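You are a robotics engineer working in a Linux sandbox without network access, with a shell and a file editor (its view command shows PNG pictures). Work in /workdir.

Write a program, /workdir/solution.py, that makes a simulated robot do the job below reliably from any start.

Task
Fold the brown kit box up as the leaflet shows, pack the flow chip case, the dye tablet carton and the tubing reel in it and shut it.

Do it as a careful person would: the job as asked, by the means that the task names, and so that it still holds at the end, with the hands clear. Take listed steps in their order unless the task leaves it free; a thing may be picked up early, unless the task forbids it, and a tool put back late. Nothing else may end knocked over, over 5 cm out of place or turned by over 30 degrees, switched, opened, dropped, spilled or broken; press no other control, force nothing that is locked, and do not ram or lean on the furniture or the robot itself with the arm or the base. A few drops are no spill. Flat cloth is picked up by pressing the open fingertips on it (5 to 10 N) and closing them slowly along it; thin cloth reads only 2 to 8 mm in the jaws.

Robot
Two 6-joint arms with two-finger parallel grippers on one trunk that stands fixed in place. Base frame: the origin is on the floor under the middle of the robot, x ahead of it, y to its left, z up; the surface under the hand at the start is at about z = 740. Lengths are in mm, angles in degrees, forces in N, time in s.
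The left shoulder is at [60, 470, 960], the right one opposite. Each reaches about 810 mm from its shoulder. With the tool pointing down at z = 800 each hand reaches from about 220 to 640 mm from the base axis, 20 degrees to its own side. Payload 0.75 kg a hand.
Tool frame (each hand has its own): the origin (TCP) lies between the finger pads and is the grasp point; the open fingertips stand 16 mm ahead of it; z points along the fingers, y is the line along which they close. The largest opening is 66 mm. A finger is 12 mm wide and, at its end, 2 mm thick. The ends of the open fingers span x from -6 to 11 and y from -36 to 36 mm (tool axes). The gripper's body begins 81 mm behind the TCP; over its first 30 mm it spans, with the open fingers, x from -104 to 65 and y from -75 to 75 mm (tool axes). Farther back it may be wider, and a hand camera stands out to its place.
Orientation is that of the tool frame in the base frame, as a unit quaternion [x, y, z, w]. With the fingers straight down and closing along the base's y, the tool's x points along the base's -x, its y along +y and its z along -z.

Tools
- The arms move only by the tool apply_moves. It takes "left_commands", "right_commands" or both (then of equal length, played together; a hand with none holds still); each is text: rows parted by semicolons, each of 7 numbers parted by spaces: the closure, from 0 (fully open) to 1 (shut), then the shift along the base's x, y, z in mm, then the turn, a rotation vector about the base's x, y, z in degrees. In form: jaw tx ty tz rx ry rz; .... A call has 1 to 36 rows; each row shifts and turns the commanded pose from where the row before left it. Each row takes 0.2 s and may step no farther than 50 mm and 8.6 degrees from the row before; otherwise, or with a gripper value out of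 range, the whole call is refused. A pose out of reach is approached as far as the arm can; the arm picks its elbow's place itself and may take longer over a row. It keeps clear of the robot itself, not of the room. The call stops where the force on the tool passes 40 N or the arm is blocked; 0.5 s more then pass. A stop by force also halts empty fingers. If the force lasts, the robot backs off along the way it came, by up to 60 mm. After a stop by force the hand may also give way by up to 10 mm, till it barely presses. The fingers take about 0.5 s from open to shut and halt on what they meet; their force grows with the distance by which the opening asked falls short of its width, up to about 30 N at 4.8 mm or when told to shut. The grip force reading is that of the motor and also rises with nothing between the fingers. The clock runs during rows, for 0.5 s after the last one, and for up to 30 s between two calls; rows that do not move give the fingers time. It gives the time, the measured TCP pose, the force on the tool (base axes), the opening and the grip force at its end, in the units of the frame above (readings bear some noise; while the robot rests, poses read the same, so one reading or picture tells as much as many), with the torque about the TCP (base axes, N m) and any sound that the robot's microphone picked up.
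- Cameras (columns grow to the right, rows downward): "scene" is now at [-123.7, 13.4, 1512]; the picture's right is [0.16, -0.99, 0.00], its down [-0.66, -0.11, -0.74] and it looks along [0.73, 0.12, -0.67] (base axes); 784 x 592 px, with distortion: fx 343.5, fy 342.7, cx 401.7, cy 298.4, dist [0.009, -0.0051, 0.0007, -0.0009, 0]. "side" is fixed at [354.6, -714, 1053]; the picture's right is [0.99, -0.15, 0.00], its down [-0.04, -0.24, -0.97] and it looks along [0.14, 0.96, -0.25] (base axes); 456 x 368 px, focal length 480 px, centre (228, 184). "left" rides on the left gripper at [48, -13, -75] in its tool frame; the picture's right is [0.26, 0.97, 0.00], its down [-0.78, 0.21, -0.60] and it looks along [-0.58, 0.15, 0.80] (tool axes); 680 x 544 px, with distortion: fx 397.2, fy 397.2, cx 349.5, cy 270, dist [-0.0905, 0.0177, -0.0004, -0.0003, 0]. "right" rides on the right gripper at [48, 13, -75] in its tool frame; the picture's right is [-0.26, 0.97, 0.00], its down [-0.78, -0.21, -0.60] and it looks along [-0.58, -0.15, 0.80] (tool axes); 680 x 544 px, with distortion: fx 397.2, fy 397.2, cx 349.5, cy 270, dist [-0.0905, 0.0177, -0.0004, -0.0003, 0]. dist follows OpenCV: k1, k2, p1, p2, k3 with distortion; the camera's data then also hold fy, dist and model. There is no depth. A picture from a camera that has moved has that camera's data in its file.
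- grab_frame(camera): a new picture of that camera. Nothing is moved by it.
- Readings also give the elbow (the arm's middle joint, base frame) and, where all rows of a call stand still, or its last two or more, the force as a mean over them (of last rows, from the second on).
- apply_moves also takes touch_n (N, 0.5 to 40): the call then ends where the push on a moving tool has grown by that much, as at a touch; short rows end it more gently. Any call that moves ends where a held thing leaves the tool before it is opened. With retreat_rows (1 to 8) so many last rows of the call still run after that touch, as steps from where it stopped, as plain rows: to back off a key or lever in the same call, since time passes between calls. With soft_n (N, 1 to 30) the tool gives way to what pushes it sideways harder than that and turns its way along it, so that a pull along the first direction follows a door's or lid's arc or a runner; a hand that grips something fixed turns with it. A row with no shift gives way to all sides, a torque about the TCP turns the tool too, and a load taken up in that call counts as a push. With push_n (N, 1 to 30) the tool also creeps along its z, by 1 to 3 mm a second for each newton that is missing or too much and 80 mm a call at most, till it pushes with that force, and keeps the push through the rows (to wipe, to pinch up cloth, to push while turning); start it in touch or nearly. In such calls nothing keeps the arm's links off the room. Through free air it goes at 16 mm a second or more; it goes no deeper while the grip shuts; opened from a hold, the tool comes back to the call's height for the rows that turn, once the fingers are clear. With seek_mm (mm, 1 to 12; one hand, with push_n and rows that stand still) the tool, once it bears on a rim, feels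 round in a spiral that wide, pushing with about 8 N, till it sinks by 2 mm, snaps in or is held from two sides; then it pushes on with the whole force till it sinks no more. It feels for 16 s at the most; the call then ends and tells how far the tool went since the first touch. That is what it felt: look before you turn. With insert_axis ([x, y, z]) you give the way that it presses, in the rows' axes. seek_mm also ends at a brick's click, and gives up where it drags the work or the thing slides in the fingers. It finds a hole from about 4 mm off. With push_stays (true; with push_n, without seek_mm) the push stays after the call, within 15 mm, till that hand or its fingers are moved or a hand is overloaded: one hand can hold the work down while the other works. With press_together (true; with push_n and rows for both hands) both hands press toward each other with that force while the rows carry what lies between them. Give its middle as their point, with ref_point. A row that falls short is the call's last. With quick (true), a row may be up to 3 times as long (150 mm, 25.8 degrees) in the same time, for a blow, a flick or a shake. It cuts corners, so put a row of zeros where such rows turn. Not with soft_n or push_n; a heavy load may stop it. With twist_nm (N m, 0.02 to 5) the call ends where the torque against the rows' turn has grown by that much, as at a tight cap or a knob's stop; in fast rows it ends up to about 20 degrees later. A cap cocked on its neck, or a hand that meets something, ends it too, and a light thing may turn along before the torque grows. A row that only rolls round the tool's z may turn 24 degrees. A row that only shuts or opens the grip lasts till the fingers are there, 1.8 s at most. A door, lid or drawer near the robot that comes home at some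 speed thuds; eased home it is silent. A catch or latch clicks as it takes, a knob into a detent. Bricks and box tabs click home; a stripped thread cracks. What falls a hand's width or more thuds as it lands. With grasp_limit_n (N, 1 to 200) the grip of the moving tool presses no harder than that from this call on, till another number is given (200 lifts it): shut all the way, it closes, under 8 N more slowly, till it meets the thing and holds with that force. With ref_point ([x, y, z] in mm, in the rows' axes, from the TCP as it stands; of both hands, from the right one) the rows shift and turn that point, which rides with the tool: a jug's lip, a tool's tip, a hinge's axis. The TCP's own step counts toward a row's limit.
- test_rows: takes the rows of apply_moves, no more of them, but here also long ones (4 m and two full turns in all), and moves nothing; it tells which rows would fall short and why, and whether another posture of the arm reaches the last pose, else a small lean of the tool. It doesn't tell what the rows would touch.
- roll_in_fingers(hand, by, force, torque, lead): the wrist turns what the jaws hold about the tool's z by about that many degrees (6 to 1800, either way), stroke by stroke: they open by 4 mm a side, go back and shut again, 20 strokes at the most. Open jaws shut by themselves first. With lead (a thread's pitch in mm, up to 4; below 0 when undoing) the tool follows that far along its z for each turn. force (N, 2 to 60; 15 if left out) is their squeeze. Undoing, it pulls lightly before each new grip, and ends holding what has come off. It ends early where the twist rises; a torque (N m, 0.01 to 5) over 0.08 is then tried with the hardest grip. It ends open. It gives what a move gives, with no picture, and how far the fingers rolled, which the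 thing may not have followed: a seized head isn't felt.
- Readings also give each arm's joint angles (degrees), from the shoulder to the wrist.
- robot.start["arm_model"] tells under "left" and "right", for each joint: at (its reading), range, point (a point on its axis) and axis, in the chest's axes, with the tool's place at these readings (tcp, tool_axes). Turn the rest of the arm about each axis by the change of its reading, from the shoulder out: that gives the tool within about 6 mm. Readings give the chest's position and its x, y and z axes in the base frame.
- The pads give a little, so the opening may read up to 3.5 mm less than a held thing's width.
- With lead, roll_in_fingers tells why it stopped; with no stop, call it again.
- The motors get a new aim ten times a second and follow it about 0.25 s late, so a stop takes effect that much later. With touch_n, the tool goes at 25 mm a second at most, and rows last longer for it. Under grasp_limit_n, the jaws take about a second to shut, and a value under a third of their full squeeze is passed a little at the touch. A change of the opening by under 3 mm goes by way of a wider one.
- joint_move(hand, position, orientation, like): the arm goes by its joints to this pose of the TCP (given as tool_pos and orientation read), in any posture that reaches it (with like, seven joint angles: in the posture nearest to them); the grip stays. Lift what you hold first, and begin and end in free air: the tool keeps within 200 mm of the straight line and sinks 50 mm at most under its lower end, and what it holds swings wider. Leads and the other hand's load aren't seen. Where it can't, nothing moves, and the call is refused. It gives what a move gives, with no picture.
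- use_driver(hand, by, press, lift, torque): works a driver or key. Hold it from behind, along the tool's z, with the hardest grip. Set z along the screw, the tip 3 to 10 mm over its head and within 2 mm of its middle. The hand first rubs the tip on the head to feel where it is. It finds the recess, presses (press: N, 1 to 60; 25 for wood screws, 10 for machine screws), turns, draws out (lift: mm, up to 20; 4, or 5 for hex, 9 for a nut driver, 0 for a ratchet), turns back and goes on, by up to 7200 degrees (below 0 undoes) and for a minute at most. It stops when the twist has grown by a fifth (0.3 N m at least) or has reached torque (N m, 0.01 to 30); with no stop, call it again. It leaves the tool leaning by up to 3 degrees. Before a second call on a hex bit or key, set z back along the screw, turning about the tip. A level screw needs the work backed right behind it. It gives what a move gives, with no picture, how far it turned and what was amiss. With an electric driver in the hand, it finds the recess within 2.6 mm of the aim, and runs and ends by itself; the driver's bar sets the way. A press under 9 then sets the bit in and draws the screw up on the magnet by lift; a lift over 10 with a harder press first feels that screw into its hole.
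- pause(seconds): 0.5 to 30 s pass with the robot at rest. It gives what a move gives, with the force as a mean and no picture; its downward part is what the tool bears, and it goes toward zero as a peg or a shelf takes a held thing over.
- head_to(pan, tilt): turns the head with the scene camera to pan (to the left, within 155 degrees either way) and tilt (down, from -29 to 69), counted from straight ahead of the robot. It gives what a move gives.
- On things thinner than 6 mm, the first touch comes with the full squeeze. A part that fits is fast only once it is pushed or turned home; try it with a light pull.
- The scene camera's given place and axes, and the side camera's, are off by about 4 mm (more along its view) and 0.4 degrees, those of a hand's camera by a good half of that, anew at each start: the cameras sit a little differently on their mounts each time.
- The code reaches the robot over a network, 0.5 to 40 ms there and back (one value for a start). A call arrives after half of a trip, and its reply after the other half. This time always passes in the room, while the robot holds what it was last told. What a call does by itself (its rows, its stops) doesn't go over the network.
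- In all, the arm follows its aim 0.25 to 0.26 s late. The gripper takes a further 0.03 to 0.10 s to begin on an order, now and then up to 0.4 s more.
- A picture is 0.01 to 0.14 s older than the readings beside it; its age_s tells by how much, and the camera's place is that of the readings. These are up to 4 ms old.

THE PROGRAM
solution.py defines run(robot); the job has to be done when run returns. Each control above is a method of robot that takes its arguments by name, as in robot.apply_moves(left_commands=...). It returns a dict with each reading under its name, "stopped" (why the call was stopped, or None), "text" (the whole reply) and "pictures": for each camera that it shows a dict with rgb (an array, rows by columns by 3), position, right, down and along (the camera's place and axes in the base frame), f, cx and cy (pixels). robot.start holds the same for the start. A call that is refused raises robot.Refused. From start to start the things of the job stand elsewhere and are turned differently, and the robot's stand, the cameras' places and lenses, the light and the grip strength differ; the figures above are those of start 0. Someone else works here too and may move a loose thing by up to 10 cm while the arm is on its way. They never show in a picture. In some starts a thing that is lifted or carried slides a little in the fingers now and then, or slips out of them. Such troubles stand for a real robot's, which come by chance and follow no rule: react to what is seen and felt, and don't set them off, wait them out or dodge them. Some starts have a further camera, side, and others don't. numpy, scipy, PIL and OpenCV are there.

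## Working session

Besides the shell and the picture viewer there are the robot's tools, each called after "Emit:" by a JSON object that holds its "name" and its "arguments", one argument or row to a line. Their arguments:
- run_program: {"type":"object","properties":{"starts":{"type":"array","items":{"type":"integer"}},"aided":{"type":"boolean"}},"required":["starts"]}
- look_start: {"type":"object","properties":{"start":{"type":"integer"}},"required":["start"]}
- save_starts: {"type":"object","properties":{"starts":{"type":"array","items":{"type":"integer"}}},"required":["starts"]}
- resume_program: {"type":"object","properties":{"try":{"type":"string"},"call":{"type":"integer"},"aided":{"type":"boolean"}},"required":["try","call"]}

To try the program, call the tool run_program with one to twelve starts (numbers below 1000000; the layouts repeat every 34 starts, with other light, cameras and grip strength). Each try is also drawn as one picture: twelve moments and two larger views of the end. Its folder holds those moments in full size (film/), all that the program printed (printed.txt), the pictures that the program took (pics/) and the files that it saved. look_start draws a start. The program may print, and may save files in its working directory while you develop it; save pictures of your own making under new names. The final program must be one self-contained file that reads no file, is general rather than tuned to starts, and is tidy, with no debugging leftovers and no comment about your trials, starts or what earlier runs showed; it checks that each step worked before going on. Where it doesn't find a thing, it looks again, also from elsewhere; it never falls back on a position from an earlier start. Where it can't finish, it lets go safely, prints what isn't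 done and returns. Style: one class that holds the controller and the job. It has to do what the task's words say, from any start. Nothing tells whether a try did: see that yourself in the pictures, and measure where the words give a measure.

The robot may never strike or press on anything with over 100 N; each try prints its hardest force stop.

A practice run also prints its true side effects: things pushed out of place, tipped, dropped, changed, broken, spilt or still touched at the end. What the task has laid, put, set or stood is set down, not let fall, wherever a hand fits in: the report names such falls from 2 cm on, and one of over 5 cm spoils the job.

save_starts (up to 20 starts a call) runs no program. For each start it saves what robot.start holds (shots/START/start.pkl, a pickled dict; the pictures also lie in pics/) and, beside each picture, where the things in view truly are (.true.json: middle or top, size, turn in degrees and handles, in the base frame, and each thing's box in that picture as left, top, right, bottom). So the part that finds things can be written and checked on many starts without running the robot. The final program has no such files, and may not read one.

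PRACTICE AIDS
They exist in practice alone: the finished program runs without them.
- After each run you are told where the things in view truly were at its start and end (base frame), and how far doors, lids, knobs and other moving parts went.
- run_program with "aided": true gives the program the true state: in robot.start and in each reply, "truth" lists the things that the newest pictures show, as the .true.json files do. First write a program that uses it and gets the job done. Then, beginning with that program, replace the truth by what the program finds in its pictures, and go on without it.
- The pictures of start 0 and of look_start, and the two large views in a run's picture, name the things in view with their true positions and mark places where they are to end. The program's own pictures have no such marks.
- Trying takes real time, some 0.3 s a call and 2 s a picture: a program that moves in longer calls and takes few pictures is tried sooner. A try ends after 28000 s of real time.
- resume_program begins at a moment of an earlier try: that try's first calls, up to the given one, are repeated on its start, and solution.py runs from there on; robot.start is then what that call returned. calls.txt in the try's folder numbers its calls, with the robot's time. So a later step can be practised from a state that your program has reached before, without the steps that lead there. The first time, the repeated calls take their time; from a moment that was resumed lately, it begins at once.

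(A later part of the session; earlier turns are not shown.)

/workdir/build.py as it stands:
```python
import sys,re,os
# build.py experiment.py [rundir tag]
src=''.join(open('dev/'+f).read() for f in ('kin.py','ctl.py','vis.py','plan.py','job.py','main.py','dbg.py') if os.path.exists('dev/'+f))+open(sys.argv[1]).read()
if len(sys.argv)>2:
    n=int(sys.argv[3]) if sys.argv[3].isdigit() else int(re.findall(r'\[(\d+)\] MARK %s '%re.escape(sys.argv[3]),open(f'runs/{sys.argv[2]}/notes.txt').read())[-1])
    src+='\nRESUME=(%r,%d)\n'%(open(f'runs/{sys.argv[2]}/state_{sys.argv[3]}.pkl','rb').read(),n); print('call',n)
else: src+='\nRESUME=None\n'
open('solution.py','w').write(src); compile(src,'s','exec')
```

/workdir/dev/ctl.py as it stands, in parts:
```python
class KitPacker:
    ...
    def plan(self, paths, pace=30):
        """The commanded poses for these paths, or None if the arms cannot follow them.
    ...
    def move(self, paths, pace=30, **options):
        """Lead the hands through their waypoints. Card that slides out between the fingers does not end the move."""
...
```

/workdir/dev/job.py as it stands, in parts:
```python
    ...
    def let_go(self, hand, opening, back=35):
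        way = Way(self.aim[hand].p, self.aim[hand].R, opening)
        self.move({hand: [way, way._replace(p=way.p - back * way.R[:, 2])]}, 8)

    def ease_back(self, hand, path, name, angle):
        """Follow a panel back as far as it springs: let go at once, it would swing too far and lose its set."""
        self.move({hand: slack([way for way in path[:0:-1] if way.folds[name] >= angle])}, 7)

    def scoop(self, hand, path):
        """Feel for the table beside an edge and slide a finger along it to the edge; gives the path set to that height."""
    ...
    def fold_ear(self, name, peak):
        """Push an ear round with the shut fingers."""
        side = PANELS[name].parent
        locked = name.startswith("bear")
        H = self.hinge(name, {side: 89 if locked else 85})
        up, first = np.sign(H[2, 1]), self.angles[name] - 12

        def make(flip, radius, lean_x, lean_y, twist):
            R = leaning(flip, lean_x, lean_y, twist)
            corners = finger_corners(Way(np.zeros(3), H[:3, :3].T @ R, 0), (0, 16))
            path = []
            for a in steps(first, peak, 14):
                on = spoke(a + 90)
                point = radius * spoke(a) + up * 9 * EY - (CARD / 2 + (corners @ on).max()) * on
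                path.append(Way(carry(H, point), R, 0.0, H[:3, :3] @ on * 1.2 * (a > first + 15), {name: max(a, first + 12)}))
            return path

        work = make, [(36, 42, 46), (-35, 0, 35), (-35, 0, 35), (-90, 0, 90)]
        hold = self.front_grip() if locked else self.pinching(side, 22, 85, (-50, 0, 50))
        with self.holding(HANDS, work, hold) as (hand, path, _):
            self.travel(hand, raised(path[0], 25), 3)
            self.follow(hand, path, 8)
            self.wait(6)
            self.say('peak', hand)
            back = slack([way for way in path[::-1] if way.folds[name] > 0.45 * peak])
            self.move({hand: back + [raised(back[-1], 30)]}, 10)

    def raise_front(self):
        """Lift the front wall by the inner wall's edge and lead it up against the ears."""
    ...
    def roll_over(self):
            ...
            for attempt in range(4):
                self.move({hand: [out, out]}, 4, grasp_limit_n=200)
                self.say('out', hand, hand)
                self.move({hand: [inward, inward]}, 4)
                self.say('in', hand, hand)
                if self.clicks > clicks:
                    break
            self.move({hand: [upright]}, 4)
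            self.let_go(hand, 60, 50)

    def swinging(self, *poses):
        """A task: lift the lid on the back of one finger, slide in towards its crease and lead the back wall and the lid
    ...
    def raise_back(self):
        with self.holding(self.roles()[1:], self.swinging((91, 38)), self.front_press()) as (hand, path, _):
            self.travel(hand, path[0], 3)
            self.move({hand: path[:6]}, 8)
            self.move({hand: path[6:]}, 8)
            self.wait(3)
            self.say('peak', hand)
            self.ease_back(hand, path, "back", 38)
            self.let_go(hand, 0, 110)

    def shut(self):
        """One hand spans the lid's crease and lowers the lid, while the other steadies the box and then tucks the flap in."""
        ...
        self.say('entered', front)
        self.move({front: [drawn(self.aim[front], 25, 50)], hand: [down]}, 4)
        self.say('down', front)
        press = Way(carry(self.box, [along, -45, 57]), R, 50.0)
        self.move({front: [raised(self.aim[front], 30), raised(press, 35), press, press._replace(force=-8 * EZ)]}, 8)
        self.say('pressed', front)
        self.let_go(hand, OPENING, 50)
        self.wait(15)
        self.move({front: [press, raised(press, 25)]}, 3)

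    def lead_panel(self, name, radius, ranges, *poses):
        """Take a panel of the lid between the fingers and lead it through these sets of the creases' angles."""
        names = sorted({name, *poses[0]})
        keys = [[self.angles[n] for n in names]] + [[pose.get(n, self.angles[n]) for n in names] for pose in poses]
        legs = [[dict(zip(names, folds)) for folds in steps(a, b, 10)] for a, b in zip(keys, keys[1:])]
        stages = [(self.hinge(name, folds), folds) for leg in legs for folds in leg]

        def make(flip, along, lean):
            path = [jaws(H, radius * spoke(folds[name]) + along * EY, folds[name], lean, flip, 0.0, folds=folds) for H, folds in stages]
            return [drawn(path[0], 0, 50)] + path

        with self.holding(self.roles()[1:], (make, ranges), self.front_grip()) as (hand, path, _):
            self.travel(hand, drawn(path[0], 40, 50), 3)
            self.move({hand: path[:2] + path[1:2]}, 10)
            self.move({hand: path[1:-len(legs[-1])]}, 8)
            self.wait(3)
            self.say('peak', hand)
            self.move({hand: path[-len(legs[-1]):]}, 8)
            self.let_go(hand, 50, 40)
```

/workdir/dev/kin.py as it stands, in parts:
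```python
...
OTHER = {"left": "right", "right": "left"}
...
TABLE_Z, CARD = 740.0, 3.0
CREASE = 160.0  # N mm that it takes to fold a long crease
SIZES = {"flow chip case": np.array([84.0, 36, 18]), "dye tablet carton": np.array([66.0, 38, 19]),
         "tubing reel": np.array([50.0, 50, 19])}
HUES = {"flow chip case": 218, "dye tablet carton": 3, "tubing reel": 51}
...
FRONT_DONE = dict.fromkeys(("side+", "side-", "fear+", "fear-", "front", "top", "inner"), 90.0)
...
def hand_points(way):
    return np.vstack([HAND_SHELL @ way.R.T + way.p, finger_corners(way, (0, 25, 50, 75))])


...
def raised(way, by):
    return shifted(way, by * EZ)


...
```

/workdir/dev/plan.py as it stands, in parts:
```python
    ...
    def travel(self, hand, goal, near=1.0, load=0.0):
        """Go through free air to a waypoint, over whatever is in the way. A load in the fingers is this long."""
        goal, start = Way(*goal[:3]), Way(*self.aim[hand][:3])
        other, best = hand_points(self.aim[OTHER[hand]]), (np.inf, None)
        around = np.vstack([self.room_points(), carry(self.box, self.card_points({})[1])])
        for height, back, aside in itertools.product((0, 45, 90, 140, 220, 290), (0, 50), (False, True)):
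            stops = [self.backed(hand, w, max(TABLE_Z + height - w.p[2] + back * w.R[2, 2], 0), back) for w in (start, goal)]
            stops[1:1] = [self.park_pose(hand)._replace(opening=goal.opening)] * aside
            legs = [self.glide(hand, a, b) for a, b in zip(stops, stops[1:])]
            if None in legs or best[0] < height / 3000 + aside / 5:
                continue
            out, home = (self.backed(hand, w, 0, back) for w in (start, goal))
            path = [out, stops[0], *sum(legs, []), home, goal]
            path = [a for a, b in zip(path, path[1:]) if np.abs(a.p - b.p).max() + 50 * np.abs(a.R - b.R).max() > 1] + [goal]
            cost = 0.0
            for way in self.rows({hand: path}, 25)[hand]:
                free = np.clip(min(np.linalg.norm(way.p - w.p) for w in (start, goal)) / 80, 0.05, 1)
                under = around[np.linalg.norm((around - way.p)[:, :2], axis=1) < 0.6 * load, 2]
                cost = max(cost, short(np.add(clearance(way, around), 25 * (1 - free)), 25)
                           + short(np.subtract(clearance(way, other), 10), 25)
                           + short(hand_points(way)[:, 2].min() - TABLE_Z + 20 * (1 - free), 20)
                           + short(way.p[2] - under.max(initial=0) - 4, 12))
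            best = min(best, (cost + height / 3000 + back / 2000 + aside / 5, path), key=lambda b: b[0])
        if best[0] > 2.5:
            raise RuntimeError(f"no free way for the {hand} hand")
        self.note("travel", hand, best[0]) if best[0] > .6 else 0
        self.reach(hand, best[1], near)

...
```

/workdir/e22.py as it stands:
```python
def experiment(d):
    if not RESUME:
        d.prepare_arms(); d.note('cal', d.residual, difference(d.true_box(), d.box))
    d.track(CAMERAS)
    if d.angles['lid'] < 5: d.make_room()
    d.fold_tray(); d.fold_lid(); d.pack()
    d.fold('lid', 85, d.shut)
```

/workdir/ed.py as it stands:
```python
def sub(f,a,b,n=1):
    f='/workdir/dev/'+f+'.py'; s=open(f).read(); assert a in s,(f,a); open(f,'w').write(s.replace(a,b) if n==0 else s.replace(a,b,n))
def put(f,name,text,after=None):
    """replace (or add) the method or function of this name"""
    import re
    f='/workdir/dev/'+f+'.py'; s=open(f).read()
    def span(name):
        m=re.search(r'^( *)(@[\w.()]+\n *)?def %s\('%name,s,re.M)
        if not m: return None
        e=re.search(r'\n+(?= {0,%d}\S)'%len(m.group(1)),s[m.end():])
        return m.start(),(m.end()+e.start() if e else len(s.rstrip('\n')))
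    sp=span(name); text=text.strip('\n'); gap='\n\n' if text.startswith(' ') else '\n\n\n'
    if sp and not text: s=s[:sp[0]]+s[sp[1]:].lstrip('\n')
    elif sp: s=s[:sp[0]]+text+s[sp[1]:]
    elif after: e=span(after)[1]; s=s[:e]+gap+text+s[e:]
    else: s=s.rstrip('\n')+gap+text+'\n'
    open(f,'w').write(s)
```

```bash
cd /workdir && pkill -f dry.py; cat > p.py <<'E'
from ed import *
sub('plan','''            best = min(best, (cost + height / 3000 + back / 2000 + aside / 5, path), key=lambda b: b[0])
''','''            cost += height / 3000 + back / 2000 + aside / 5
            if cost < best[0] and self.plan({hand: path}, 40):
                best = cost, path
''')
sub('plan','''        other, best = hand_points(self.aim[OTHER[hand]]), (np.inf, None)
''','''        other, best, self.trim[hand] = hand_points(self.aim[OTHER[hand]]), (np.inf, None), np.zeros(6)
''')
sub('kin','CREASE = 160.0  # N mm that it takes to fold a long crease\n','CREASE = 160.0  # N mm that it takes to fold a long crease\nSET = 0.57  # the share of a fold that stays when the card springs back\n')
sub('job','''>= angle])}, 7)
''','''>= angle])}, 7)
        self.angles[name] = SET * path[-1].folds[name]
''')
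sub('job','''            self.move({hand: back + [raised(back[-1], 30)]}, 10)
''','''            self.move({hand: back + [raised(back[-1], 30)]}, 10)
            self.angles[name] = SET * peak
''')
sub('job','''            self.let_go(hand, 60, 50)
''','''            self.let_go(hand, 60, 50)
            self.angles.update(FRONT_DONE if self.clicks > clicks else {"front": 55, "top": 50, "inner": 50})
''')
sub('job','''            self.let_go(hand, 0, 110)
''','''            self.let_go(hand, 0, 110)
            self.angles.update(back=38, lid=24)
''')
sub('job','''        self.move({front: [press, raised(press, 25)]}, 3)
''','''        self.move({front: [press, raised(press, 25)]}, 3)
        self.angles.update(back=90, lid=90, flap=88)
''')
sub('job','''            self.let_go(hand, 50, 40)
''','''            self.let_go(hand, 50, 40)
            self.angles.update(poses[-1])
''')
E
python3 p.py; python3 build.py e22.py; (OMP_NUM_THREADS=1 nohup python3 dry.py $(seq 0 33) > /tmp/dry_all.txt 2>&1 &)
```

```text
(no output)
```

Emit:
{"name": "run_program", "arguments": {
  "starts": [5,7,13,19],
  "aided": true
}}

```text
start 5: the program ran to its end; ended at 2105 s after 970 calls; force stops 1, the hardest at 44 N; side effects: none; picture: runs/048_start5/film.png
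truly, at the start (base frame, mm): brown kit box middle [444.0, 14.0, 741.0], turned 153.0 degrees; flow chip case middle [451.0, 316.0, 749.0], turned -47.0 degrees; brown kit box inside top [444.0, 12.0, 743.0], turned 153.0 degrees; dye tablet carton middle [659.0, 196.0, 749.0], turned -102.0 degrees; tubing reel middle [485.0, -401.0, 749.0], turned 27.0 degrees; brown kit box lid middle [353.0, -163.0, 741.0], turned to 0.0 degrees (shut 90.0, open 0.0); brown kit box left lid wing middle [438.0, -210.0, 741.0], turned to 0.0 degrees (shut 90.0, open 0.0); brown kit box back wall middle [398.0, -77.0, 741.0], turned to -0.0 degrees (shut 90.0, open 0.0); brown kit box lid flap middle [311.0, -246.0, 741.0], turned to 0.0 degrees (shut 90.0, open 0.0); brown kit box left back ear middle [493.0, -126.0, 741.0], turned to 0.0 degrees (shut 90.0, open 0.0); brown kit box right lid wing middle [266.0, -122.0, 741.0], turned to 0.0 degrees (shut 90.0, open 0.0); brown kit box right back ear middle [303.0, -28.0, 741.0], turned to 0.0 degrees (shut 90.0, open 0.0); brown kit box right front ear middle [396.0, 154.0, 741.0], turned to -0.0 degrees (shut 90.0, open 0.0); brown kit box left side middle [540.0, -35.0, 741.0], turned to -0.0 degrees (shut 90.0, open 0.0); brown kit box right side middle [349.0, 63.0, 741.0], turned to -0.0 degrees (shut 90.0, open 0.0); brown kit box wall top middle [504.0, 130.0, 741.0], turned to -0.0 degrees (shut 90.0, open 0.0)
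truly, at the end (base frame, mm): brown kit box middle [390.0, 197.0, 741.0], turned -176.0 degrees; flow chip case middle [420.0, 191.0, 752.0], turned -163.0 degrees; brown kit box inside top [390.0, 195.0, 743.0], turned -176.0 degrees; dye tablet carton middle [414.0, 228.0, 752.0], turned 17.0 degrees; tubing reel middle [349.0, 204.0, 752.0], turned -128.0 degrees; brown kit box wall top middle [385.0, 270.0, 793.0], turned to 82.4 degrees (shut 90.0, open 0.0); brown kit box right front ear middle [332.0, 266.0, 768.0], turned to 89.6 degrees (shut 90.0, open 0.0); brown kit box front wall middle [385.0, 273.0, 767.0], turned to 89.5 degrees (shut 90.0, open 0.0); brown kit box inner wall middle [385.0, 266.0, 768.0], turned to 96.7 degrees (shut 90.0, open 0.0); brown kit box left front ear middle [438.0, 273.0, 768.0], turned to 89.6 degrees (shut 90.0, open 0.0); brown kit box right side middle [308.0, 191.0, 767.0], turned to 88.8 degrees (shut 90.0, open 0.0); brown kit box lid flap middle [398.0, 74.0, 901.0], turned to 72.1 degrees (shut 90.0, open 0.0); brown kit box left side middle [472.0, 202.0, 767.0], turned to 88.8 degrees (shut 90.0, open 0.0); brown kit box right back ear middle [340.0, 127.0, 768.0], turned to 103.4 degrees (shut 90.0, open 0.0); brown kit box right lid wing middle [322.0, 76.0, 827.0], turned to 93.4 degrees (shut 90.0, open 0.0); brown kit box left back ear middle [448.0, 134.0, 768.0], turned to 103.4 degrees (shut 90.0, open 0.0)
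truly, parts that move: brown kit box lid turns from 90 (shut) to 0 (open) degrees: 0 at the start, 0 to 130.2 on the way, 73.4 at the end; brown kit box left lid wing turns from 90 (shut) to 0 (open) degrees: 0 at the start, 0 to 156.9 on the way, 93.1 at the end; brown kit box back wall turns from 90 (shut) to 0 (open) degrees: -0 at the start, -4.4 to 33.9 on the way, 10.3 at the end; brown kit box lid flap turns from 90 (shut) to 0 (open) degrees: 0 at the start, 0 to 114.8 on the way, 72.1 at the end; brown kit box left back ear turns from 90 (shut) to 0 (open) degrees: 0 at the start, -9 to 172 on the way, 103.4 at the end; brown kit box right lid wing turns from 90 (shut) to 0 (open) degrees: 0 at the start, 0 to 156.8 on the way, 93.4 at the end; brown kit box right back ear turns from 90 (shut) to 0 (open) degrees: 0 at the start, -13.7 to 172 on the way, 103.4 at the end; brown kit box right front ear turns from 90 (shut) to 0 (open) degrees: -0 at the start, -13.7 to 149 on the way, 89.6 at the end
Setback: the front panel slips off the finger
Setback: a move ended early: stopped in row 2 (left hand): the force on the tool passed its limit at 44 N (the readings are from after the stop); the commanded pose is now the measured one
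Setback: the box has been moved
Setback: the box has been moved

start 7: the program ran to its end; ended at 1530 s after 691 calls; force stops 1, the hardest at 40 N; side effects: none; picture: runs/048_start7/film.png
truly, at the start (base frame, mm): brown kit box middle [347.0, -63.0, 741.0], turned -22.0 degrees; flow chip case middle [396.0, 352.0, 749.0], turned -76.0 degrees; brown kit box inside top [348.0, -61.0, 743.0], turned -22.0 degrees; dye tablet carton middle [325.0, 283.0, 749.0], turned -95.0 degrees; tubing reel middle [309.0, -350.0, 749.0], turned 3.0 degrees; brown kit box left lid wing middle [334.0, 161.0, 741.0], turned to 0.0 degrees (shut 90.0, open 0.0); brown kit box lid flap middle [457.0, 208.0, 741.0], turned to 0.0 degrees (shut 90.0, open 0.0); brown kit box lid middle [422.0, 122.0, 741.0], turned to 0.0 degrees (shut 90.0, open 0.0); brown kit box front wall middle [308.0, -157.0, 741.0], turned to -0.0 degrees (shut 90.0, open 0.0); brown kit box wall top middle [298.0, -184.0, 741.0], turned to -0.0 degrees (shut 90.0, open 0.0); brown kit box inner wall middle [287.0, -210.0, 741.0], turned to 0.0 degrees (shut 90.0, open 0.0); brown kit box right front ear middle [407.0, -198.0, 741.0], turned to -0.0 degrees (shut 90.0, open 0.0); brown kit box left front ear middle [209.0, -117.0, 741.0], turned to -0.0 degrees (shut 90.0, open 0.0); brown kit box left back ear middle [286.0, 72.0, 741.0], turned to 0.0 degrees (shut 90.0, open 0.0); brown kit box right side middle [446.0, -103.0, 741.0], turned to -0.0 degrees (shut 90.0, open 0.0); brown kit box back wall middle [385.0, 32.0, 741.0], turned to -0.0 degrees (shut 90.0, open 0.0)
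truly, at the end (base frame, mm): brown kit box middle [426.0, -11.0, 741.0], turned 2.0 degrees; flow chip case middle [395.0, 432.0, 749.0], turned -75.0 degrees; brown kit box inside top [426.0, -9.0, 743.0], turned 2.0 degrees; dye tablet carton middle [527.0, 434.0, 749.0], turned -95.0 degrees; tubing reel middle [309.0, -350.0, 749.0], turned 3.0 degrees; brown kit box lid flap middle [421.0, 155.0, 900.0], turned to 16.9 degrees (shut 90.0, open 0.0); brown kit box left lid wing middle [325.0, 134.0, 814.0], turned to -0.8 degrees (shut 90.0, open 0.0); brown kit box lid middle [422.0, 136.0, 811.0], turned to 74.4 degrees (shut 90.0, open 0.0); brown kit box right lid wing middle [518.0, 140.0, 814.0], turned to -0.8 degrees (shut 90.0, open 0.0); brown kit box wall top middle [428.0, -84.0, 793.0], turned to 79.1 degrees (shut 90.0, open 0.0); brown kit box left front ear middle [375.0, -86.0, 768.0], turned to 89.6 degrees (shut 90.0, open 0.0); brown kit box front wall middle [428.0, -88.0, 767.0], turned to 89.5 degrees (shut 90.0, open 0.0); brown kit box inner wall middle [428.0, -81.0, 769.0], turned to 100.0 degrees (shut 90.0, open 0.0); brown kit box left back ear middle [370.0, 58.0, 768.0], turned to 95.2 degrees (shut 90.0, open 0.0); brown kit box back wall middle [423.0, 91.0, 741.0], turned to -0.0 degrees (shut 90.0, open 0.0); brown kit box right front ear middle [481.0, -83.0, 768.0], turned to 89.6 degrees (shut 90.0, open 0.0)
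truly, parts that move: brown kit box left lid wing turns from 90 (shut) to 0 (open) degrees: 0 at the start, -0.8 to 0.2 on the way, -0.8 at the end; brown kit box lid flap turns from 90 (shut) to 0 (open) degrees: 0 at the start, -0.1 to 32.9 on the way, 16.9 at the end; brown kit box lid turns from 90 (shut) to 0 (open) degrees: 0 at the start, 0 to 132.7 on the way, 74.4 at the end; brown kit box front wall turns from 90 (shut) to 0 (open) degrees: -0 at the start, -0.2 to 92.5 on the way, 89.5 at the end; brown kit box wall top turns from 90 (shut) to 0 (open) degrees: -0 at the start, -0.1 to 86.3 on the way, 79.1 at the end; brown kit box inner wall turns from 90 (shut) to 0 (open) degrees: 0 at the start, 0 to 119.8 on the way, 100 at the end; brown kit box right front ear turns from 90 (shut) to 0 (open) degrees: -0 at the start, -11.3 to 150.6 on the way, 89.6 at the end; brown kit box left front ear turns from 90 (shut) to 0 (open) degrees: -0 at the start, -12.3 to 151 on the way, 89.6 at the end
Setback: a move ended early: stopped in row 2 (right hand): the force on the tool passed its limit at 40 N (the readings are from after the stop); the commanded pose is now the measured one
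EXCEPTION

start 13: the program ran to its end; ended at 2074 s after 927 calls; force stops 2, the hardest at 43 N; side effects: none; picture: runs/048_start13/film.png
truly, at the start (base frame, mm): brown kit box middle [369.0, 161.0, 741.0], turned 144.0 degrees; flow chip case middle [567.0, 355.0, 749.0], turned 25.0 degrees; brown kit box inside top [368.0, 159.0, 743.0], turned 144.0 degrees; dye tablet carton middle [335.0, 429.0, 749.0], turned -91.0 degrees; tubing reel middle [433.0, -231.0, 749.0], turned 31.0 degrees; brown kit box lid middle [252.0, -1.0, 741.0], turned to -0.0 degrees (shut 90.0, open 0.0); brown kit box back wall middle [309.0, 78.0, 741.0], turned to -0.0 degrees (shut 90.0, open 0.0); brown kit box left lid wing middle [328.0, -60.0, 741.0], turned to 0.0 degrees (shut 90.0, open 0.0); brown kit box left back ear middle [396.0, 15.0, 741.0], turned to 0.0 degrees (shut 90.0, open 0.0); brown kit box right lid wing middle [172.0, 53.0, 741.0], turned to 0.0 degrees (shut 90.0, open 0.0); brown kit box lid flap middle [198.0, -76.0, 741.0], turned to 0.0 degrees (shut 90.0, open 0.0); brown kit box right back ear middle [222.0, 141.0, 741.0], turned to 0.0 degrees (shut 90.0, open 0.0); brown kit box left side middle [456.0, 98.0, 741.0], turned to -0.0 degrees (shut 90.0, open 0.0); brown kit box right side middle [282.0, 223.0, 741.0], turned to -0.0 degrees (shut 90.0, open 0.0); brown kit box right front ear middle [342.0, 306.0, 741.0], turned to -0.0 degrees (shut 90.0, open 0.0); brown kit box front wall middle [429.0, 244.0, 741.0], turned to -0.0 degrees (shut 90.0, open 0.0)
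truly, at the end (base frame, mm): brown kit box middle [404.0, 205.0, 741.0], turned 178.0 degrees; flow chip case middle [432.0, 196.0, 752.0], turned 12.0 degrees; brown kit box inside top [404.0, 204.0, 743.0], turned 178.0 degrees; dye tablet carton middle [430.0, 234.0, 752.0], turned 12.0 degrees; tubing reel middle [360.0, 218.0, 752.0], turned -158.0 degrees; brown kit box wall top middle [407.0, 279.0, 793.0], turned to 85.1 degrees (shut 90.0, open 0.0); brown kit box right front ear middle [354.0, 280.0, 768.0], turned to 89.6 degrees (shut 90.0, open 0.0); brown kit box front wall middle [407.0, 282.0, 767.0], turned to 89.5 degrees (shut 90.0, open 0.0); brown kit box inner wall middle [406.0, 275.0, 768.0], turned to 94.0 degrees (shut 90.0, open 0.0); brown kit box left front ear middle [459.0, 277.0, 768.0], turned to 89.6 degrees (shut 90.0, open 0.0); brown kit box right side middle [322.0, 208.0, 767.0], turned to 88.9 degrees (shut 90.0, open 0.0); brown kit box lid flap middle [400.0, 79.0, 901.0], turned to 71.7 degrees (shut 90.0, open 0.0); brown kit box right lid wing middle [324.0, 91.0, 827.0], turned to 91.6 degrees (shut 90.0, open 0.0); brown kit box left side middle [486.0, 203.0, 767.0], turned to 88.9 degrees (shut 90.0, open 0.0); brown kit box right back ear middle [348.0, 140.0, 767.0], turned to 103.5 degrees (shut 90.0, open 0.0); brown kit box left back ear middle [456.0, 137.0, 767.0], turned to 103.2 degrees (shut 90.0, open 0.0)
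truly, parts that move: brown kit box lid turns from 90 (shut) to 0 (open) degrees: -0 at the start, -0 to 131.2 on the way, 77.3 at the end; brown kit box back wall turns from 90 (shut) to 0 (open) degrees: -0 at the start, -3.3 to 32.8 on the way, 11.2 at the end; brown kit box left lid wing turns from 90 (shut) to 0 (open) degrees: 0 at the start, -0.9 to 157.8 on the way, 93.5 at the end; brown kit box left back ear turns from 90 (shut) to 0 (open) degrees: 0 at the start, -8.8 to 172 on the way, 103.2 at the end; brown kit box right lid wing turns from 90 (shut) to 0 (open) degrees: 0 at the start, -0.4 to 154.2 on the way, 91.6 at the end; brown kit box lid flap turns from 90 (shut) to 0 (open) degrees: 0 at the start, 0 to 126.7 on the way, 71.7 at the end; brown kit box right back ear turns from 90 (shut) to 0 (open) degrees: 0 at the start, -13.2 to 172 on the way, 103.5 at the end; brown kit box left side turns from 90 (shut) to 0 (open) degrees: -0 at the start, -0 to 138.9 on the way, 88.9 at the end
Setback: a move ended early: stopped in row 2 (left hand): the force on the tool passed its limit at 40 N (the readings are from after the stop); the commanded pose is now the measured one
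Setback: a move ended early: stopped in row 11 (left hand): the force on the tool passed its limit at 43 N (the readings are from after the stop); the commanded pose is now the measured one
Setback: the box has been moved
Setback: the box has been moved

start 19: the program ran to its end; ended at 1768 s after 804 calls; force stops 1, the hardest at 43 N; side effects: none; picture: runs/048_start19/film.png
truly, at the start (base frame, mm): brown kit box middle [353.0, 159.0, 741.0], turned -173.0 degrees; flow chip case middle [486.0, 393.0, 749.0], turned 51.0 degrees; brown kit box inside top [353.0, 158.0, 743.0], turned -173.0 degrees; dye tablet carton middle [382.0, 411.0, 749.0], turned -80.0 degrees; tubing reel middle [514.0, -248.0, 749.0], turned 7.0 degrees; brown kit box inner wall middle [332.0, 318.0, 741.0], turned to -0.0 degrees (shut 90.0, open 0.0); brown kit box wall top middle [336.0, 290.0, 741.0], turned to -0.0 degrees (shut 90.0, open 0.0); brown kit box front wall middle [340.0, 261.0, 741.0], turned to -0.0 degrees (shut 90.0, open 0.0); brown kit box left front ear middle [446.0, 275.0, 741.0], turned to -0.0 degrees (shut 90.0, open 0.0); brown kit box right back ear middle [260.0, 45.0, 741.0], turned to 0.0 degrees (shut 90.0, open 0.0); brown kit box right front ear middle [234.0, 247.0, 741.0], turned to -0.0 degrees (shut 90.0, open 0.0); brown kit box right lid wing middle [283.0, -54.0, 741.0], turned to 0.0 degrees (shut 90.0, open 0.0); brown kit box back wall middle [366.0, 58.0, 741.0], turned to -0.0 degrees (shut 90.0, open 0.0); brown kit box lid middle [378.0, -38.0, 741.0], turned to 0.0 degrees (shut 90.0, open 0.0); brown kit box right side middle [247.0, 146.0, 741.0], turned to -0.0 degrees (shut 90.0, open 0.0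); brown kit box left side middle [459.0, 173.0, 741.0], turned to -0.0 degrees (shut 90.0, open 0.0)
truly, at the end (base frame, mm): brown kit box middle [376.0, 22.0, 741.0], turned -170.0 degrees; flow chip case middle [486.0, 393.0, 749.0], turned 51.0 degrees; brown kit box inside top [376.0, 21.0, 743.0], turned -170.0 degrees; dye tablet carton middle [382.0, 411.0, 749.0], turned -80.0 degrees; tubing reel middle [545.0, -367.0, 749.0], turned 7.0 degrees; brown kit box lid flap middle [398.0, -96.0, 904.0], turned to 69.6 degrees (shut 90.0, open 0.0); brown kit box right lid wing middle [322.0, -103.0, 829.0], turned to 93.6 degrees (shut 90.0, open 0.0); brown kit box lid middle [400.0, -108.0, 824.0], turned to 72.2 degrees (shut 90.0, open 0.0); brown kit box wall top middle [363.0, 95.0, 793.0], turned to 83.5 degrees (shut 90.0, open 0.0); brown kit box front wall middle [362.0, 98.0, 767.0], turned to 89.5 degrees (shut 90.0, open 0.0); brown kit box left front ear middle [415.0, 104.0, 768.0], turned to 89.6 degrees (shut 90.0, open 0.0); brown kit box left lid wing middle [470.0, -76.0, 829.0], turned to 96.3 degrees (shut 90.0, open 0.0); brown kit box inner wall middle [364.0, 91.0, 768.0], turned to 95.6 degrees (shut 90.0, open 0.0); brown kit box right front ear middle [311.0, 85.0, 768.0], turned to 89.6 degrees (shut 90.0, open 0.0); brown kit box back wall middle [394.0, -78.0, 747.0], turned to 12.8 degrees (shut 90.0, open 0.0); brown kit box right back ear middle [335.0, -53.0, 767.0], turned to 103.4 degrees (shut 90.0, open 0.0)
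truly, parts that move: brown kit box inner wall turns from 90 (shut) to 0 (open) degrees: -0 at the start, -0 to 107.7 on the way, 95.6 at the end; brown kit box wall top turns from 90 (shut) to 0 (open) degrees: -0 at the start, -0.1 to 98.6 on the way, 83.5 at the end; brown kit box front wall turns from 90 (shut) to 0 (open) degrees: -0 at the start, -0.3 to 93.4 on the way, 89.5 at the end; brown kit box left front ear turns from 90 (shut) to 0 (open) degrees: -0 at the start, -8.7 to 149.9 on the way, 89.6 at the end; brown kit box right back ear turns from 90 (shut) to 0 (open) degrees: 0 at the start, -13.8 to 172 on the way, 103.4 at the end; brown kit box right front ear turns from 90 (shut) to 0 (open) degrees: -0 at the start, -13.8 to 151 on the way, 89.6 at the end; brown kit box right lid wing turns from 90 (shut) to 0 (open) degrees: 0 at the start, -0.7 to 157.3 on the way, 93.6 at the end; brown kit box back wall turns from 90 (shut) to 0 (open) degrees: -0 at the start, -2.6 to 34.3 on the way, 12.8 at the end
Setback: a move ended early: stopped in row 2 (left hand): the force on the tool passed its limit at 43 N (the readings are from after the stop); the commanded pose is now the measured one
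EXCEPTION
```

```bash
cd /workdir; cat /tmp/dry_all.txt
```

```text
0 (89s): @390,60,180 move_t:tubin<1.3 0,-35,0> move_t:tubin/slide=0.1
1 (86s): @380,60,180 move_t:tubin<1.0 0,0,12> move_t:tubin/slide=0.1
2 (93s): @390,60,180 move_t:tubin<1.1 0,-35,0> move_t:tubin/slide=0.1
3 (207s): @420,50,180 start_:side-<inf 0,0,12> fold_e:fear-<inf 0,-35,-12> fold_o:wing+<2.4 0,70,0> move_t:tubin<2.4 0,-70,0> move_t:tubin/slide=0.1
4 (102s): @390,-60,0 move_t:dye t<1.9 -28,35,0> move_t:dye t/slide=0.1
5 (136s): @390,50,180 fold_o:wing-<1.0 0,35,0> move_t:tubin<2.1 0,-35,12> move_t:tubin/slide=0.1 move_t:dye t/slide=0.2
6 (227s): @375,60,183 fold_e:fear+<0.9 28,0,0> fold_e:fear-<1.2 -28,-35,0> fold_o:wing+<1.4 0,35,0> move_t:tubin<1.0 0,0,12> move_t:tubin/slide=0.1
7 (93s): @390,-60,0 move_t:dye t<1.9 -28,35,0> move_t:dye t/slide=0.1
8 (102s): @390,60,180 move_t:tubin<1.2 -28,0,12> move_t:tubin/slide=0.1
9 (86s): @420,60,180 fold_e:fear-<1.4 -28,0,0> move_t:tubin<1.2 0,-35,0> move_t:tubin/slide=0.1
10 (105s): @390,60,180 move_t:tubin<1.1 0,-35,0> move_t:tubin/slide=0.1
11 (104s): @390,60,180 move_t:tubin<1.1 0,-35,0> move_t:tubin/slide=0.1
12 (174s): @420,50,180 fold_e:fear-<1.0 -28,-35,0> fold_o:wing+<1.4 0,35,0> move_t:tubin<1.0 0,0,12> move_t:tubin/slide=0.1
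13 (105s): @390,60,180 move_t:tubin<1.1 0,-35,0> move_t:tubin/slide=0.1
14 (97s): @390,60,180 move_t:tubin<1.1 0,0,12> move_t:tubin/slide=0.1
15 (97s): @390,60,180 move_t:tubin<1.1 0,-35,0> move_t:tubin/slide=0.1
16 (85s): @390,60,180 move_t:tubin<1.2 -28,0,12> move_t:tubin/slide=0.1
17 (113s): @390,60,183 fold_e:fear-<0.9 -28,0,0>
18 (116s): @380,60,180 move_t:tubin<1.0 0,0,12> move_t:tubin/slide=0.1
19 (110s): @380,60,180 move_t:tubin<1.0 -28,0,12> move_t:tubin/slide=0.1
20 (98s): @390,60,180 move_t:tubin<1.2 0,-35,0> move_t:tubin/slide=0.1 move_t:flow /slide=0.0
21 (88s): @320,60,180 start_:side+<3.2 0,0,0> start_:side+=3.2 [start_:side+ SETBACK the hands have no room] start_:side+<3.0 0,0,0> start_:side+=3.0 [start_:side+ SETBACK the hands have no room] start_:side+<3.0 0,0,0> start_:side+=3.0 [start_:side+ SETBACK the hands have no room] start_:side+<3.2 0,0,0> start_:side+=3.2 [start_:side+ SETBACK the hands have no room] [start_:side+ EXC RuntimeError
22 (155s): @420,60,180 fold_e:fear-<1.1 -28,-35,0> fold_o:wing+<1.6 0,35,0> move_t:tubin<1.1 0,-35,0> move_t:tubin/slide=0.1
23 (109s): @385,60,180 move_t:tubin<1.1 -28,0,12> move_t:tubin/slide=0.1
24 (97s): @390,60,180 move_t:tubin<1.1 0,-35,0> move_t:tubin/slide=0.1
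25 (119s): @360,60,180 start_:side+<1.6 28,0,0> move_t:tubin<1.2 0,-35,0> move_t:tubin/slide=0.1
26 (94s): @390,60,180 move_t:tubin<1.1 -28,0,12> move_t:tubin/slide=0.1
27 (192s): @425,60,180 fold_e:fear-<1.3 0,-35,0> fold_o:wing+<2.0 0,70,0> move_t:tubin<3.5 -28,-70,0> move_t:tubin/slide=0.1
28 (100s): @390,60,180 move_t:tubin<1.1 0,-35,0> move_t:tubin/slide=0.1
29 (190s): @390,60,183 fold_e:fear-<1.0 -28,-35,0> fold_o:wing+<1.2 0,35,0>
30 (368s): @370,60,176 lead_p:wing-<2.1 -28,35,0> fold_o:wing+<3.3 0,0,12> fold_o:wing-<2.5 0,0,-12> move_t:tubin<1.2 0,-35,0> move_t:tubin/slide=0.1 move_t:dye t/slide=1.9
31 (109s): @390,60,180 move_t:tubin<1.1 0,-35,0> move_t:tubin/slide=0.1
32 (55s): @315,60,180 start_:side+<3.7 0,0,0> start_:side+=3.7 [start_:side+ SETBACK the hands have no room] start_:side+<3.3 0,0,0> start_:side+=3.3 [start_:side+ SETBACK the hands have no room] start_:side+<3.3 0,0,0> start_:side+=3.3 [start_:side+ SETBACK the hands have no room] start_:side+<3.3 0,0,0> start_:side+=3.3 [start_:side+ SETBACK the hands have no room] [start_:side+ EXC RuntimeError
33 (90s): @390,60,180 move_t:tubin<1.1 0,-35,0> move_t:tubin/slide=0.1
```

```bash
cd /workdir
cat > n.sh <<'E'
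#!/bin/bash
# compact notes of a run: n.sh run [first call] [last call]
python3 - "$@" <<'P'
import sys,re,glob
f=sorted(glob.glob('runs/%s/notes.txt'%(sys.argv[1].replace('_','_start') if len(sys.argv)>1 else '*')))[-1]; a,b=(list(map(int,sys.argv[2:]))+[0,9999][len(sys.argv[2:]):])
o=''
for l in open(f):
    m=re.match(r'\[(\d+)\] (.*)',l)
    if not m or not a<=int(m[1])<=b: continue
    t=re.sub(r'\s+',' ',m[2]).replace('[ ','[').replace('. ',' ').replace('.]',']').replace(' | err ',' e').replace(' F [',' F[')
    o+='\n%s %s:'%(m[1],t[3:30]) if t.startswith('DO') else ' '+t[:170]+';'
print(o)
P
E
./n.sh 048_5
```

```text
 cal 0.24 [-2.54 -5.84 -0.44 0 0 0.38]; => box=[444 14 741 153 0] dye=[659 196 749 -102 0] flo=[451 316 749 -47 0] tub=[485 -401 749 27 0]; station [390 50] 180.00;
39 move_thing tubing reel: plan right 0.00 [-1 0 0 0]; seen [0.93 0.06 0 ] 1.9906564;
52 slide_box: slide left 0.09 [-1 0 -150 0 0 0]; => box=[410 38 742 168 0] tub=[518 -445 749 26 0];
64 slide_box: slide left 0.00 [1 0 -150 0 0 0]; => box=[394 44 742 175 0];
77 cock_lid 70: plan right 0.07 [1 0 20 0 45]; slipped 10.00; pried box=[393 45 741 176 0] flap=1 lid=7 e[-0.1 -0.8 0.5] F[-2 -1 -1] o 45; peak flap=3 lid=69 e[-1.1 1 2.3] F[2 3 -1] o 46; => box=[393 44 742 176 0] flap=1 lid=33;
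118 start_side side+: plan left 0.10 [-1 -43 15 -25]; stop stopped in row 36 (left hand):; stop stopped in row 3 (left hand): ; forked back=-4 box=[401 40 773 174 13] lid=17 side+=73 e[3.3 1 -0.1] F[3 -2 0] o 5; => box=[401 43 743 174 0] lid=19 side+=39;
144 cock_lid 70: plan right 0.09 [1 0 20 0 45]; pried back=0 box=[401 43 741 174 0] e[0.2 -1.2 0.1] F[0 0 -1] o 65; peak box=[399 45 741 176 0] flap=2 lid=72 e[0.8 -7.2 3.6] F[2 3 -1] o 46; stop stopped in row 3 (right hand):; => box=[399 43 742 176 0] lid=31;
172 start_side side-: plan left 0.39 [1 52 15 42]; forked back=-2 box=[377 41 769 -179 12] lid=14 e[1.3 1 0.3] F[-4 2 -1] o 3; => box=[377 44 742 -178 0] lid=20 side-=1;
194 start_side side-: plan left 0.11 [1 35 16 33]; forked back=-4 box=[373 41 761 -177 7] lid=11 side-=80 e[-2.3 0 1 ] F[-4 3 -1] o 4; => back=-2 box=[373 43 742 -177 0] lid=15 side-=40;
215 fold_side side+ 146: plan right 0.61 [1 20 0 25 45]; peak back=0 bear+=-14 box=[373 43 741 -177 0] fear+=-14 side+=141 e[3.3 -2.7 1.6] F[8 3 7] o 47; => bear+=-1 fear+=-1 side+=84;
252 fold_side side- 146: plan left 0.23 [1 11 8 39 37]; peak bear-=-9 box=[373 44 741 -177 0] fear-=-9 side-=139 e[-4.2 -0.3 1.8] F[-6 0 6] o 37; => box=[373 44 742 -177 0] fear-=-1 side-=82;
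290 fold_ear fear+ 150: plan left 0.24 [1 41 23 -21 14]; peak box=[375 45 742 -177 0] fear+=149 lid=16 side+=85 e[0 -0.3 -0.5] F[-1 0 0] o 0; => fear+=88 side+=84;
321 fold_ear fear- 150: plan left 0.75 [1 44 29 -10 16]; peak bear-=-1 box=[375 47 741 -177 0] fear-=150 side-=85 e[-1.8 -0.2 0.9] F[2 -2 1] o 0; => fear-=88 side-=82;
354 raise_front: plan left 0.10 [-1 8 18 -15 38]; slipped 15.00; slipped 20.00; slipped 20.00; SETBACK the front panel slips off the finger; => box=[371 46 742 -178 0] lid=18;
395 raise_front: plan left 0.12 [-1 0 20 0 42]; slipped 10.00; pried box=[372 46 741 -178 0] inner=1 top=1 e[-0.7 0.4 0.2] F[-2 1 -1] o 42; up box=[372 47 741 -178 0] fear+=90 fear-=90 front=89 inner=6 top=7 e[-1.3 -0.3 1.4] F[1 -3 1] o 42; => fear+=88 fear-=88 front=44 inner=1 top=1;
435 roll_over: plan left 0.70 [-1 0 20 0]; 100 fear+=114 fear-=108 front=93 inner=11 side+=82 side-=81 top=60 e[-0.5 -1.9 5.8] F[6 -9 21] o 29; SETBACK a move ended early: stopped in row 2 (left hand): the force on the tool passed its limit at 44 N (the readings are from after the stop); the commanded pose is now; => box=[375 45 742 -179 0] fear+=88 fear-=88 front=52 inner=1 top=32;
469 roll_over: plan left 0.71 [-1 1 20 1]; 100 box=[375 45 741 -179 0] fear+=95 fear-=96 front=89 inner=10 side+=89 side-=89 top=86 e[1.5 -1.6 -1.5] F[2 0 9] o 31; squeezed fear+=90 fear-=90 inner=62 side+=90 side-=91 top=97 e[-1.1 6.8 3.8] F[-4 7 -1] o 22; out inner=103 side+=89 side-=89 top=71 e[-1.6 -4.4 1.7] F[1 -2 4] o 13; in front=90 inner=107 top=73 e[-1.8 7.4 6.6] F[3 -2 6] o 13; out top=71 e[-1.6 -4.5 -1.9] F[-2 3 1] o 12; heard: click, click; in box=[375 45 743 -179 1] inner=100 top=81 e[-1.3 7.4 5.9] F[4 -2 6] o 13; => box=[375 45 742 -179 0] front=90 inner=98;
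513 fold_ear bear+ 161: plan right 0.13 [1 42 -29 -5 9]; peak bear+=156 box=[374 47 742 -178 0] e[1.3 -0.8 -0.2] F[1 3 1] o 0; => ;
546 fold_ear bear- 161: plan right 0.12 [-1 41 -28 2 -61]; peak bear+=92 bear-=157 box=[377 48 742 -178 0] e[-0.6 0.4 0 ] F[2 2 0] o 0; => ;
578 raise_back: plan right 0.00 [1 0 0]; peak back=12 bear-=92 box=[379 48 741 -177 0] lid=130 e[-1.6 4.2 -1.2] F[4 7 3] o 66; => lid=70;
601 lead_panel wing+ 24: plan right 0.44 [1 32 86]; SETBACK the box has been moved; => ;
610 lead_panel wing+ 24: plan right 0.10 [1 29 76]; peak box=[379 50 741 -177 0] lid=71 top=82 wing+=89 e[1.8 0 -0.9] F[3 3 0] o 2; => lid=70 wing+=49;
631 lead_panel wing- 24: plan right 0.77 [1 -33 -78]; peak box=[379 51 742 -177 0] lid=68 wing-=89 e[0.5 0.6 0.5] F[-4 -3 -1] o 2; => box=[379 51 741 -177 0] inner=97 wing-=49;
652 lead_panel flap 20: plan right 0.08 [1 0 0]; peak box=[379 52 742 -177 0] flap=87 lid=7 e[0.1 0.2 0.8] F[2 3 2] o 2; => flap=46 lid=16;
673 fold_on_lid wing+ 153: plan right 0.36 [1 25 5 40 42]; peak back=-1 lid=1 wing+=157 e[-2.5 3.6 -1.2] F[3 1 3] o 44; => lid=8 wing+=93;
712 fold_on_lid wing- 153: plan right 0.44 [-1 -25 12 -22 35]; peak lid=0 wing-=157 e[1.3 0.6 -2.8] F[-4 1 2] o 36; => box=[379 51 742 -177 0] lid=8 wing-=93;
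750 fold_on_lid flap 114: plan right 0.38 [1 2 25 8 44]; peak flap=115 lid=0 e[-0.7 -0 -1.2] F[1 4 0] o 44; => flap=67 lid=8;
785 raise_back: plan right 0.44 [1 0 0]; peak back=33 bear+=172 box=[389 57 741 -174 0] fear+=91 fear-=91 front=90 lid=126 wing+=106 wing-=106 e[-6.1 5.8 6 ] F[7 12 11] o 65; => box=[387 51 741 -173 0] fear+=90 fear-=90 front=90 lid=70 wing+=93 wing-=93;
807 move_thing tubing reel: shift 2.33 [0 -35 0] 1.90; slide left 0.08 [1 0 0]; => back=13 bear+=101 box=[388 9 741 -173 0] lid=67; plan right 0.11 [-1 6 -19 20]; seen [1.45 2.05 0 ] 2.013263; => tub=[348 20 752 -127 0];
833 move_thing flow chip case: plan left 0.25 [1 22 0 -99]; seen [2.42 0.64 1.5 ] 1.2252452; => flo=[416 -13 752 -173 0];
855 move_thing dye tablet carto: slide left 0.20 [-1 -29 1]; => dye=[547 193 749 -102 0];
863 move_thing dye tablet carto: plan left 0.10 [-1 4 -39 85]; seen [-1.75 0.08 0.5 ] 1.2638537; => box=[387 10 741 -173 0] dye=[414 36 752 7 0] flo=[416 -16 752 -173 0] tub=[348 21 752 -127 0];
884 shut: plan right 0.13 [1 0 0]; upright back=31 bear-=172 box=[399 17 741 -171 0] dye=[422 53 752 20 0] fear+=91 fear-=91 flo=[430 17 752 -160 0] front=90 lid=126 tub=[359 27 752 -124 0] wing+=104 wing-; ajar back=9 bear+=166 bear-=166 box=[388 45 741 -174 0] dye=[410 79 752 19 0] fear+=90 flo=[417 42 752 -161 0] front=90 tub=[347 53 752 -126 0] wing+=102 wing-=101 e[0.7 ; bent box=[388 46 741 -174 0] fear-=90 flo=[418 42 752 -161 0] tub=[348 53 752 -126 0] e[3.7 4.8 1.9] F[1 -1 0] o 50; entered box=[394 64 741 -175 0] dye=[417 97 752 18 0] flo=[424 60 752 -162 0] tub=[354 72 752 -127 0] e[3.5 6.7 1.8] F[0 1 1] o 50; down back=8 box=[397 82 741 -175 0] dye=[419 114 752 18 0] flo=[426 77 752 -162 0] tub=[356 89 752 -127 0] e[-1.7 1.3 0.2] F[-1 2 -3] o 50; pressed box=[397 83 741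 -175 0] dye=[419 115 752 18 0] flap=114 flo=[427 79 752 -162 0] tub=[357 90 752 -127 0] e[-2.9 -5 -8.8] F[-1 0 1] o 50; => bear+=103 box=[393 87 741 -175 0] dye=[416 120 752 18 0] flap=72 flo=[423 83 752 -162 0] lid=74 tub=[353 95 752 -127 0] wing+=93;
922 shut: plan right 0.55 [1 0 0]; SETBACK the box has been moved; => ;
931 shut: plan right 0.11 [1 0 0]; upright back=23 bear-=170 box=[409 100 741 -171 0] dye=[429 134 752 22 0] fear+=91 fear-=91 flo=[439 97 752 -158 0] front=90 lid=126 tub=[368 105 752 -123 0] wing+=103 wi; ajar back=13 bear+=165 bear-=166 box=[387 127 741 -175 0] dye=[410 160 752 18 0] fear-=90 flo=[417 123 752 -162 0] front=90 lid=123 tub=[347 134 752 -127 0] wing+=102 win; bent back=14 box=[387 128 741 -175 0] fear+=90 lid=121 e[5.3 2.5 1.8] F[2 -1 1] o 50; entered back=12 box=[391 148 741 -175 0] dye=[413 181 752 18 0] flo=[421 144 752 -162 0] lid=123 tub=[350 155 752 -127 0] wing+=101 wing-=100 e[5.7 3.5 0.2] F[1 0 1] o 50; down back=9 bear-=168 box=[390 166 741 -175 0] dye=[413 199 752 18 0] flo=[420 162 752 -162 0] lid=126 tub=[349 174 752 -127 0] wing-=100 e[0.3 0.5 0.8] F[-1 1 -2] o 50; pressed back=5 bear+=146 bear-=147 box=[391 194 741 -175 0] dye=[415 226 752 18 0] flo=[421 189 752 -162 0] lid=111 tub=[350 201 752 -128 0] wing-=100 e[2.2 -3.2 -5.6] F[; => bear+=103 bear-=103 box=[390 197 741 -176 0] dye=[414 228 752 17 0] flo=[420 191 752 -163 0] tub=[349 204 752 -128 0] wing+=93;
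```

```bash
cd /workdir && ./n.sh 041_2 360 410 | cut -c1-900; echo; sed -n '/def raise_back/,/def shut/p' runs/041_start2/solution.py | head -24; sed -n '/def swinging/,/return make/p' runs/041_start2/solution.py;  ./n.sh 046_2 | cut -c1-700; for r in 7 13 19; do ./n.sh 048_$r | grep raise_back | cut -c1-200; done
```

```text
 back bear-=87 box=[401 11 742 -172 0] e[-1.2 1.5 1 ] F[1 0 3] o 8; => b- inner=98; side {}; left {}; right {}; MARK b- t 813.30; plan 0.01 right [1 0 35 0]; peak box=[400 11 741 -172 0] lid=28 e[1.2 -2.7 2.1] F[3 2 -1] o 66; => prop box=[401 11 742 -172 0]; MARK prop t 865.30; plan 0.12 right [1 -4 -2]; gripped box=[402 10 742 -172 0] lid=29 e[-1 -1.4 -0.2] F[0 1 0] o 2; peak back=56 bear+=87 box=[405 13 748 -172 5] flap=-1 lid=44 top=82 e[-4.1 9.3 0 ] F[3 5 -2] o 3; => back back=23 bear+=83 box=[405 13 741 -172 0] inner=98 lid=32; MARK back t 928.40; plan 0.08 right [1 30 80]; gripped e[-0.8 -0.4 1.2] F[3 3 2] o 2;

 start ; plan 0.26 right [1 0 0]; mid back=25 box=[408 14 742 -174 0] lid=41 e[1.5 -0.9 1.3] F[2 1 1] o 0; peak back=77 bear-=100 box=[410 17 741 -173 0] lid=56 e[-1.6 -0.8 1.6] F[1 3 2] o 66; => back2 back=36 box=[410 16 741 -173 0] inner=97 lid=24; MARK back2 t 1475.00; why | hold [-13 -71 58]; plan 1.67 right [1 -2 2]; upright back=87 bear-=93 lid=67 wing+=94 wing-=94 e[0.4 -0.1 -1.2] F[2 3 2] o 64; ajar back=90 box=[411 17 741 -173 0] flap=55 e[-0.6 -0.5 -0.3] F[-1 0 2] o 64; bent back=89 box=[410 17 741 -173 0] flap=102 lid=70 e[0.9 -0.3 0.5] F[1 -5 1] o 50; entered back=86 bear+=89 bear-=89 box=[409 39 741 -173 0] flap=133 lid=75 e[-0.4 0.5 1.7] F[0 -3 1] o 50; down box=[414 50 741 -17
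590 raise_back: plan left 0.03 [1 24 16]; peak back=10 box=[420 -13 741 3 0] lid=131 e[3.3 3.8 -0.3] F[-4 7 5] o 66; => back=0 box=[420 -12 742 3 0] lid=70;
616 raise_back: plan left 0.00 [1 0 0]; peak back=8 box=[422 -12 741 2 0] lid=132 e[1.5 2.7 0.8] F[-4 6 5] o 64; => back=0 box=[422 -11 742 2 0] lid=74;
641 raise_back: plan left 0.00 [1 0 0]; peak box=[423 -11 741 2 0] lid=132 e[0.5 3.1 1.1] F[-4 6 5] o 64; => box=[424 -11 742 2 0] inner=100 lid=75;
666 raise_back: plan left 0.00 [1 0 0]; peak back=8 box=[426 -12 741 2 0] lid=132 e[0.7 2 1.3] F[-4 8 6] o 65; => back=0 box=[426 -11 741 2 0] lid=74; EXC RuntimeError('the back panel does not stay fo
539 raise_back: plan right 0.00 [1 0 0]; peak bear-=92 box=[370 61 741 -179 0] fear+=90 fear-=90 front=90 lid=131 e[-1.6 2 0.5] F[4 7 4] o 66; => box=[370 61 742 -179 0] fear-=90 front=90 lid=70;
754 raise_back: plan right 0.39 [1 0 0]; peak back=33 bear+=172 box=[384 64 741 -178 0] fear-=91 front=91 lid=126 wing+=106 wing-=106 e[-4.9 2.6 7.2] F[7 13 14] o 65; => box=[384 61 741 -178 0] fear-=
498 raise_back: plan right 0.00 [1 0 0]; peak bear-=94 box=[381 69 741 -178 0] fear+=91 fear-=91 front=90 lid=131 e[-2.6 3.1 0.3] F[5 8 4] o 66; => box=[381 67 741 -178 0] fear+=90 fear-=90 front=90 l
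720 raise_back: plan right 0.44 [1 0 0]; peak back=33 bear+=172 box=[361 24 741 -176 0] fear+=91 fear-=91 front=90 lid=126 wing+=107 wing-=107 e[-5.3 4.1 7.3] F[7 14 14] o 65; => back=13 bear+=102 bea
741 raise_back: plan right 0.00 [1 0 0]; peak back=32 bear+=172 bear-=172 box=[369 26 741 -174 0] fear-=91 front=90 lid=126 wing+=104 wing-=105 e[-11.5 12.2 3.7] F[6 16 13] o 65; => back=12 bear+=103 
762 raise_back: plan right 0.00 [1 0 0]; peak back=30 bear+=172 box=[378 30 741 -171 0] fear+=91 fear-=91 front=90 lid=126 wing+=103 wing-=104 e[-13.4 11.4 3.4] F[2 8 6] o 66; => back=13 bear+=103 box
783 raise_back: plan right 0.00 [1 0 0]; peak back=30 bear+=172 box=[382 31 741 -170 0] fear+=91 fear-=91 front=90 lid=126 wing+=103 wing-=105 e[-14.1 13.3 2.6] F[1 10 6] o 66; => back=13 bear+=103 bo
```

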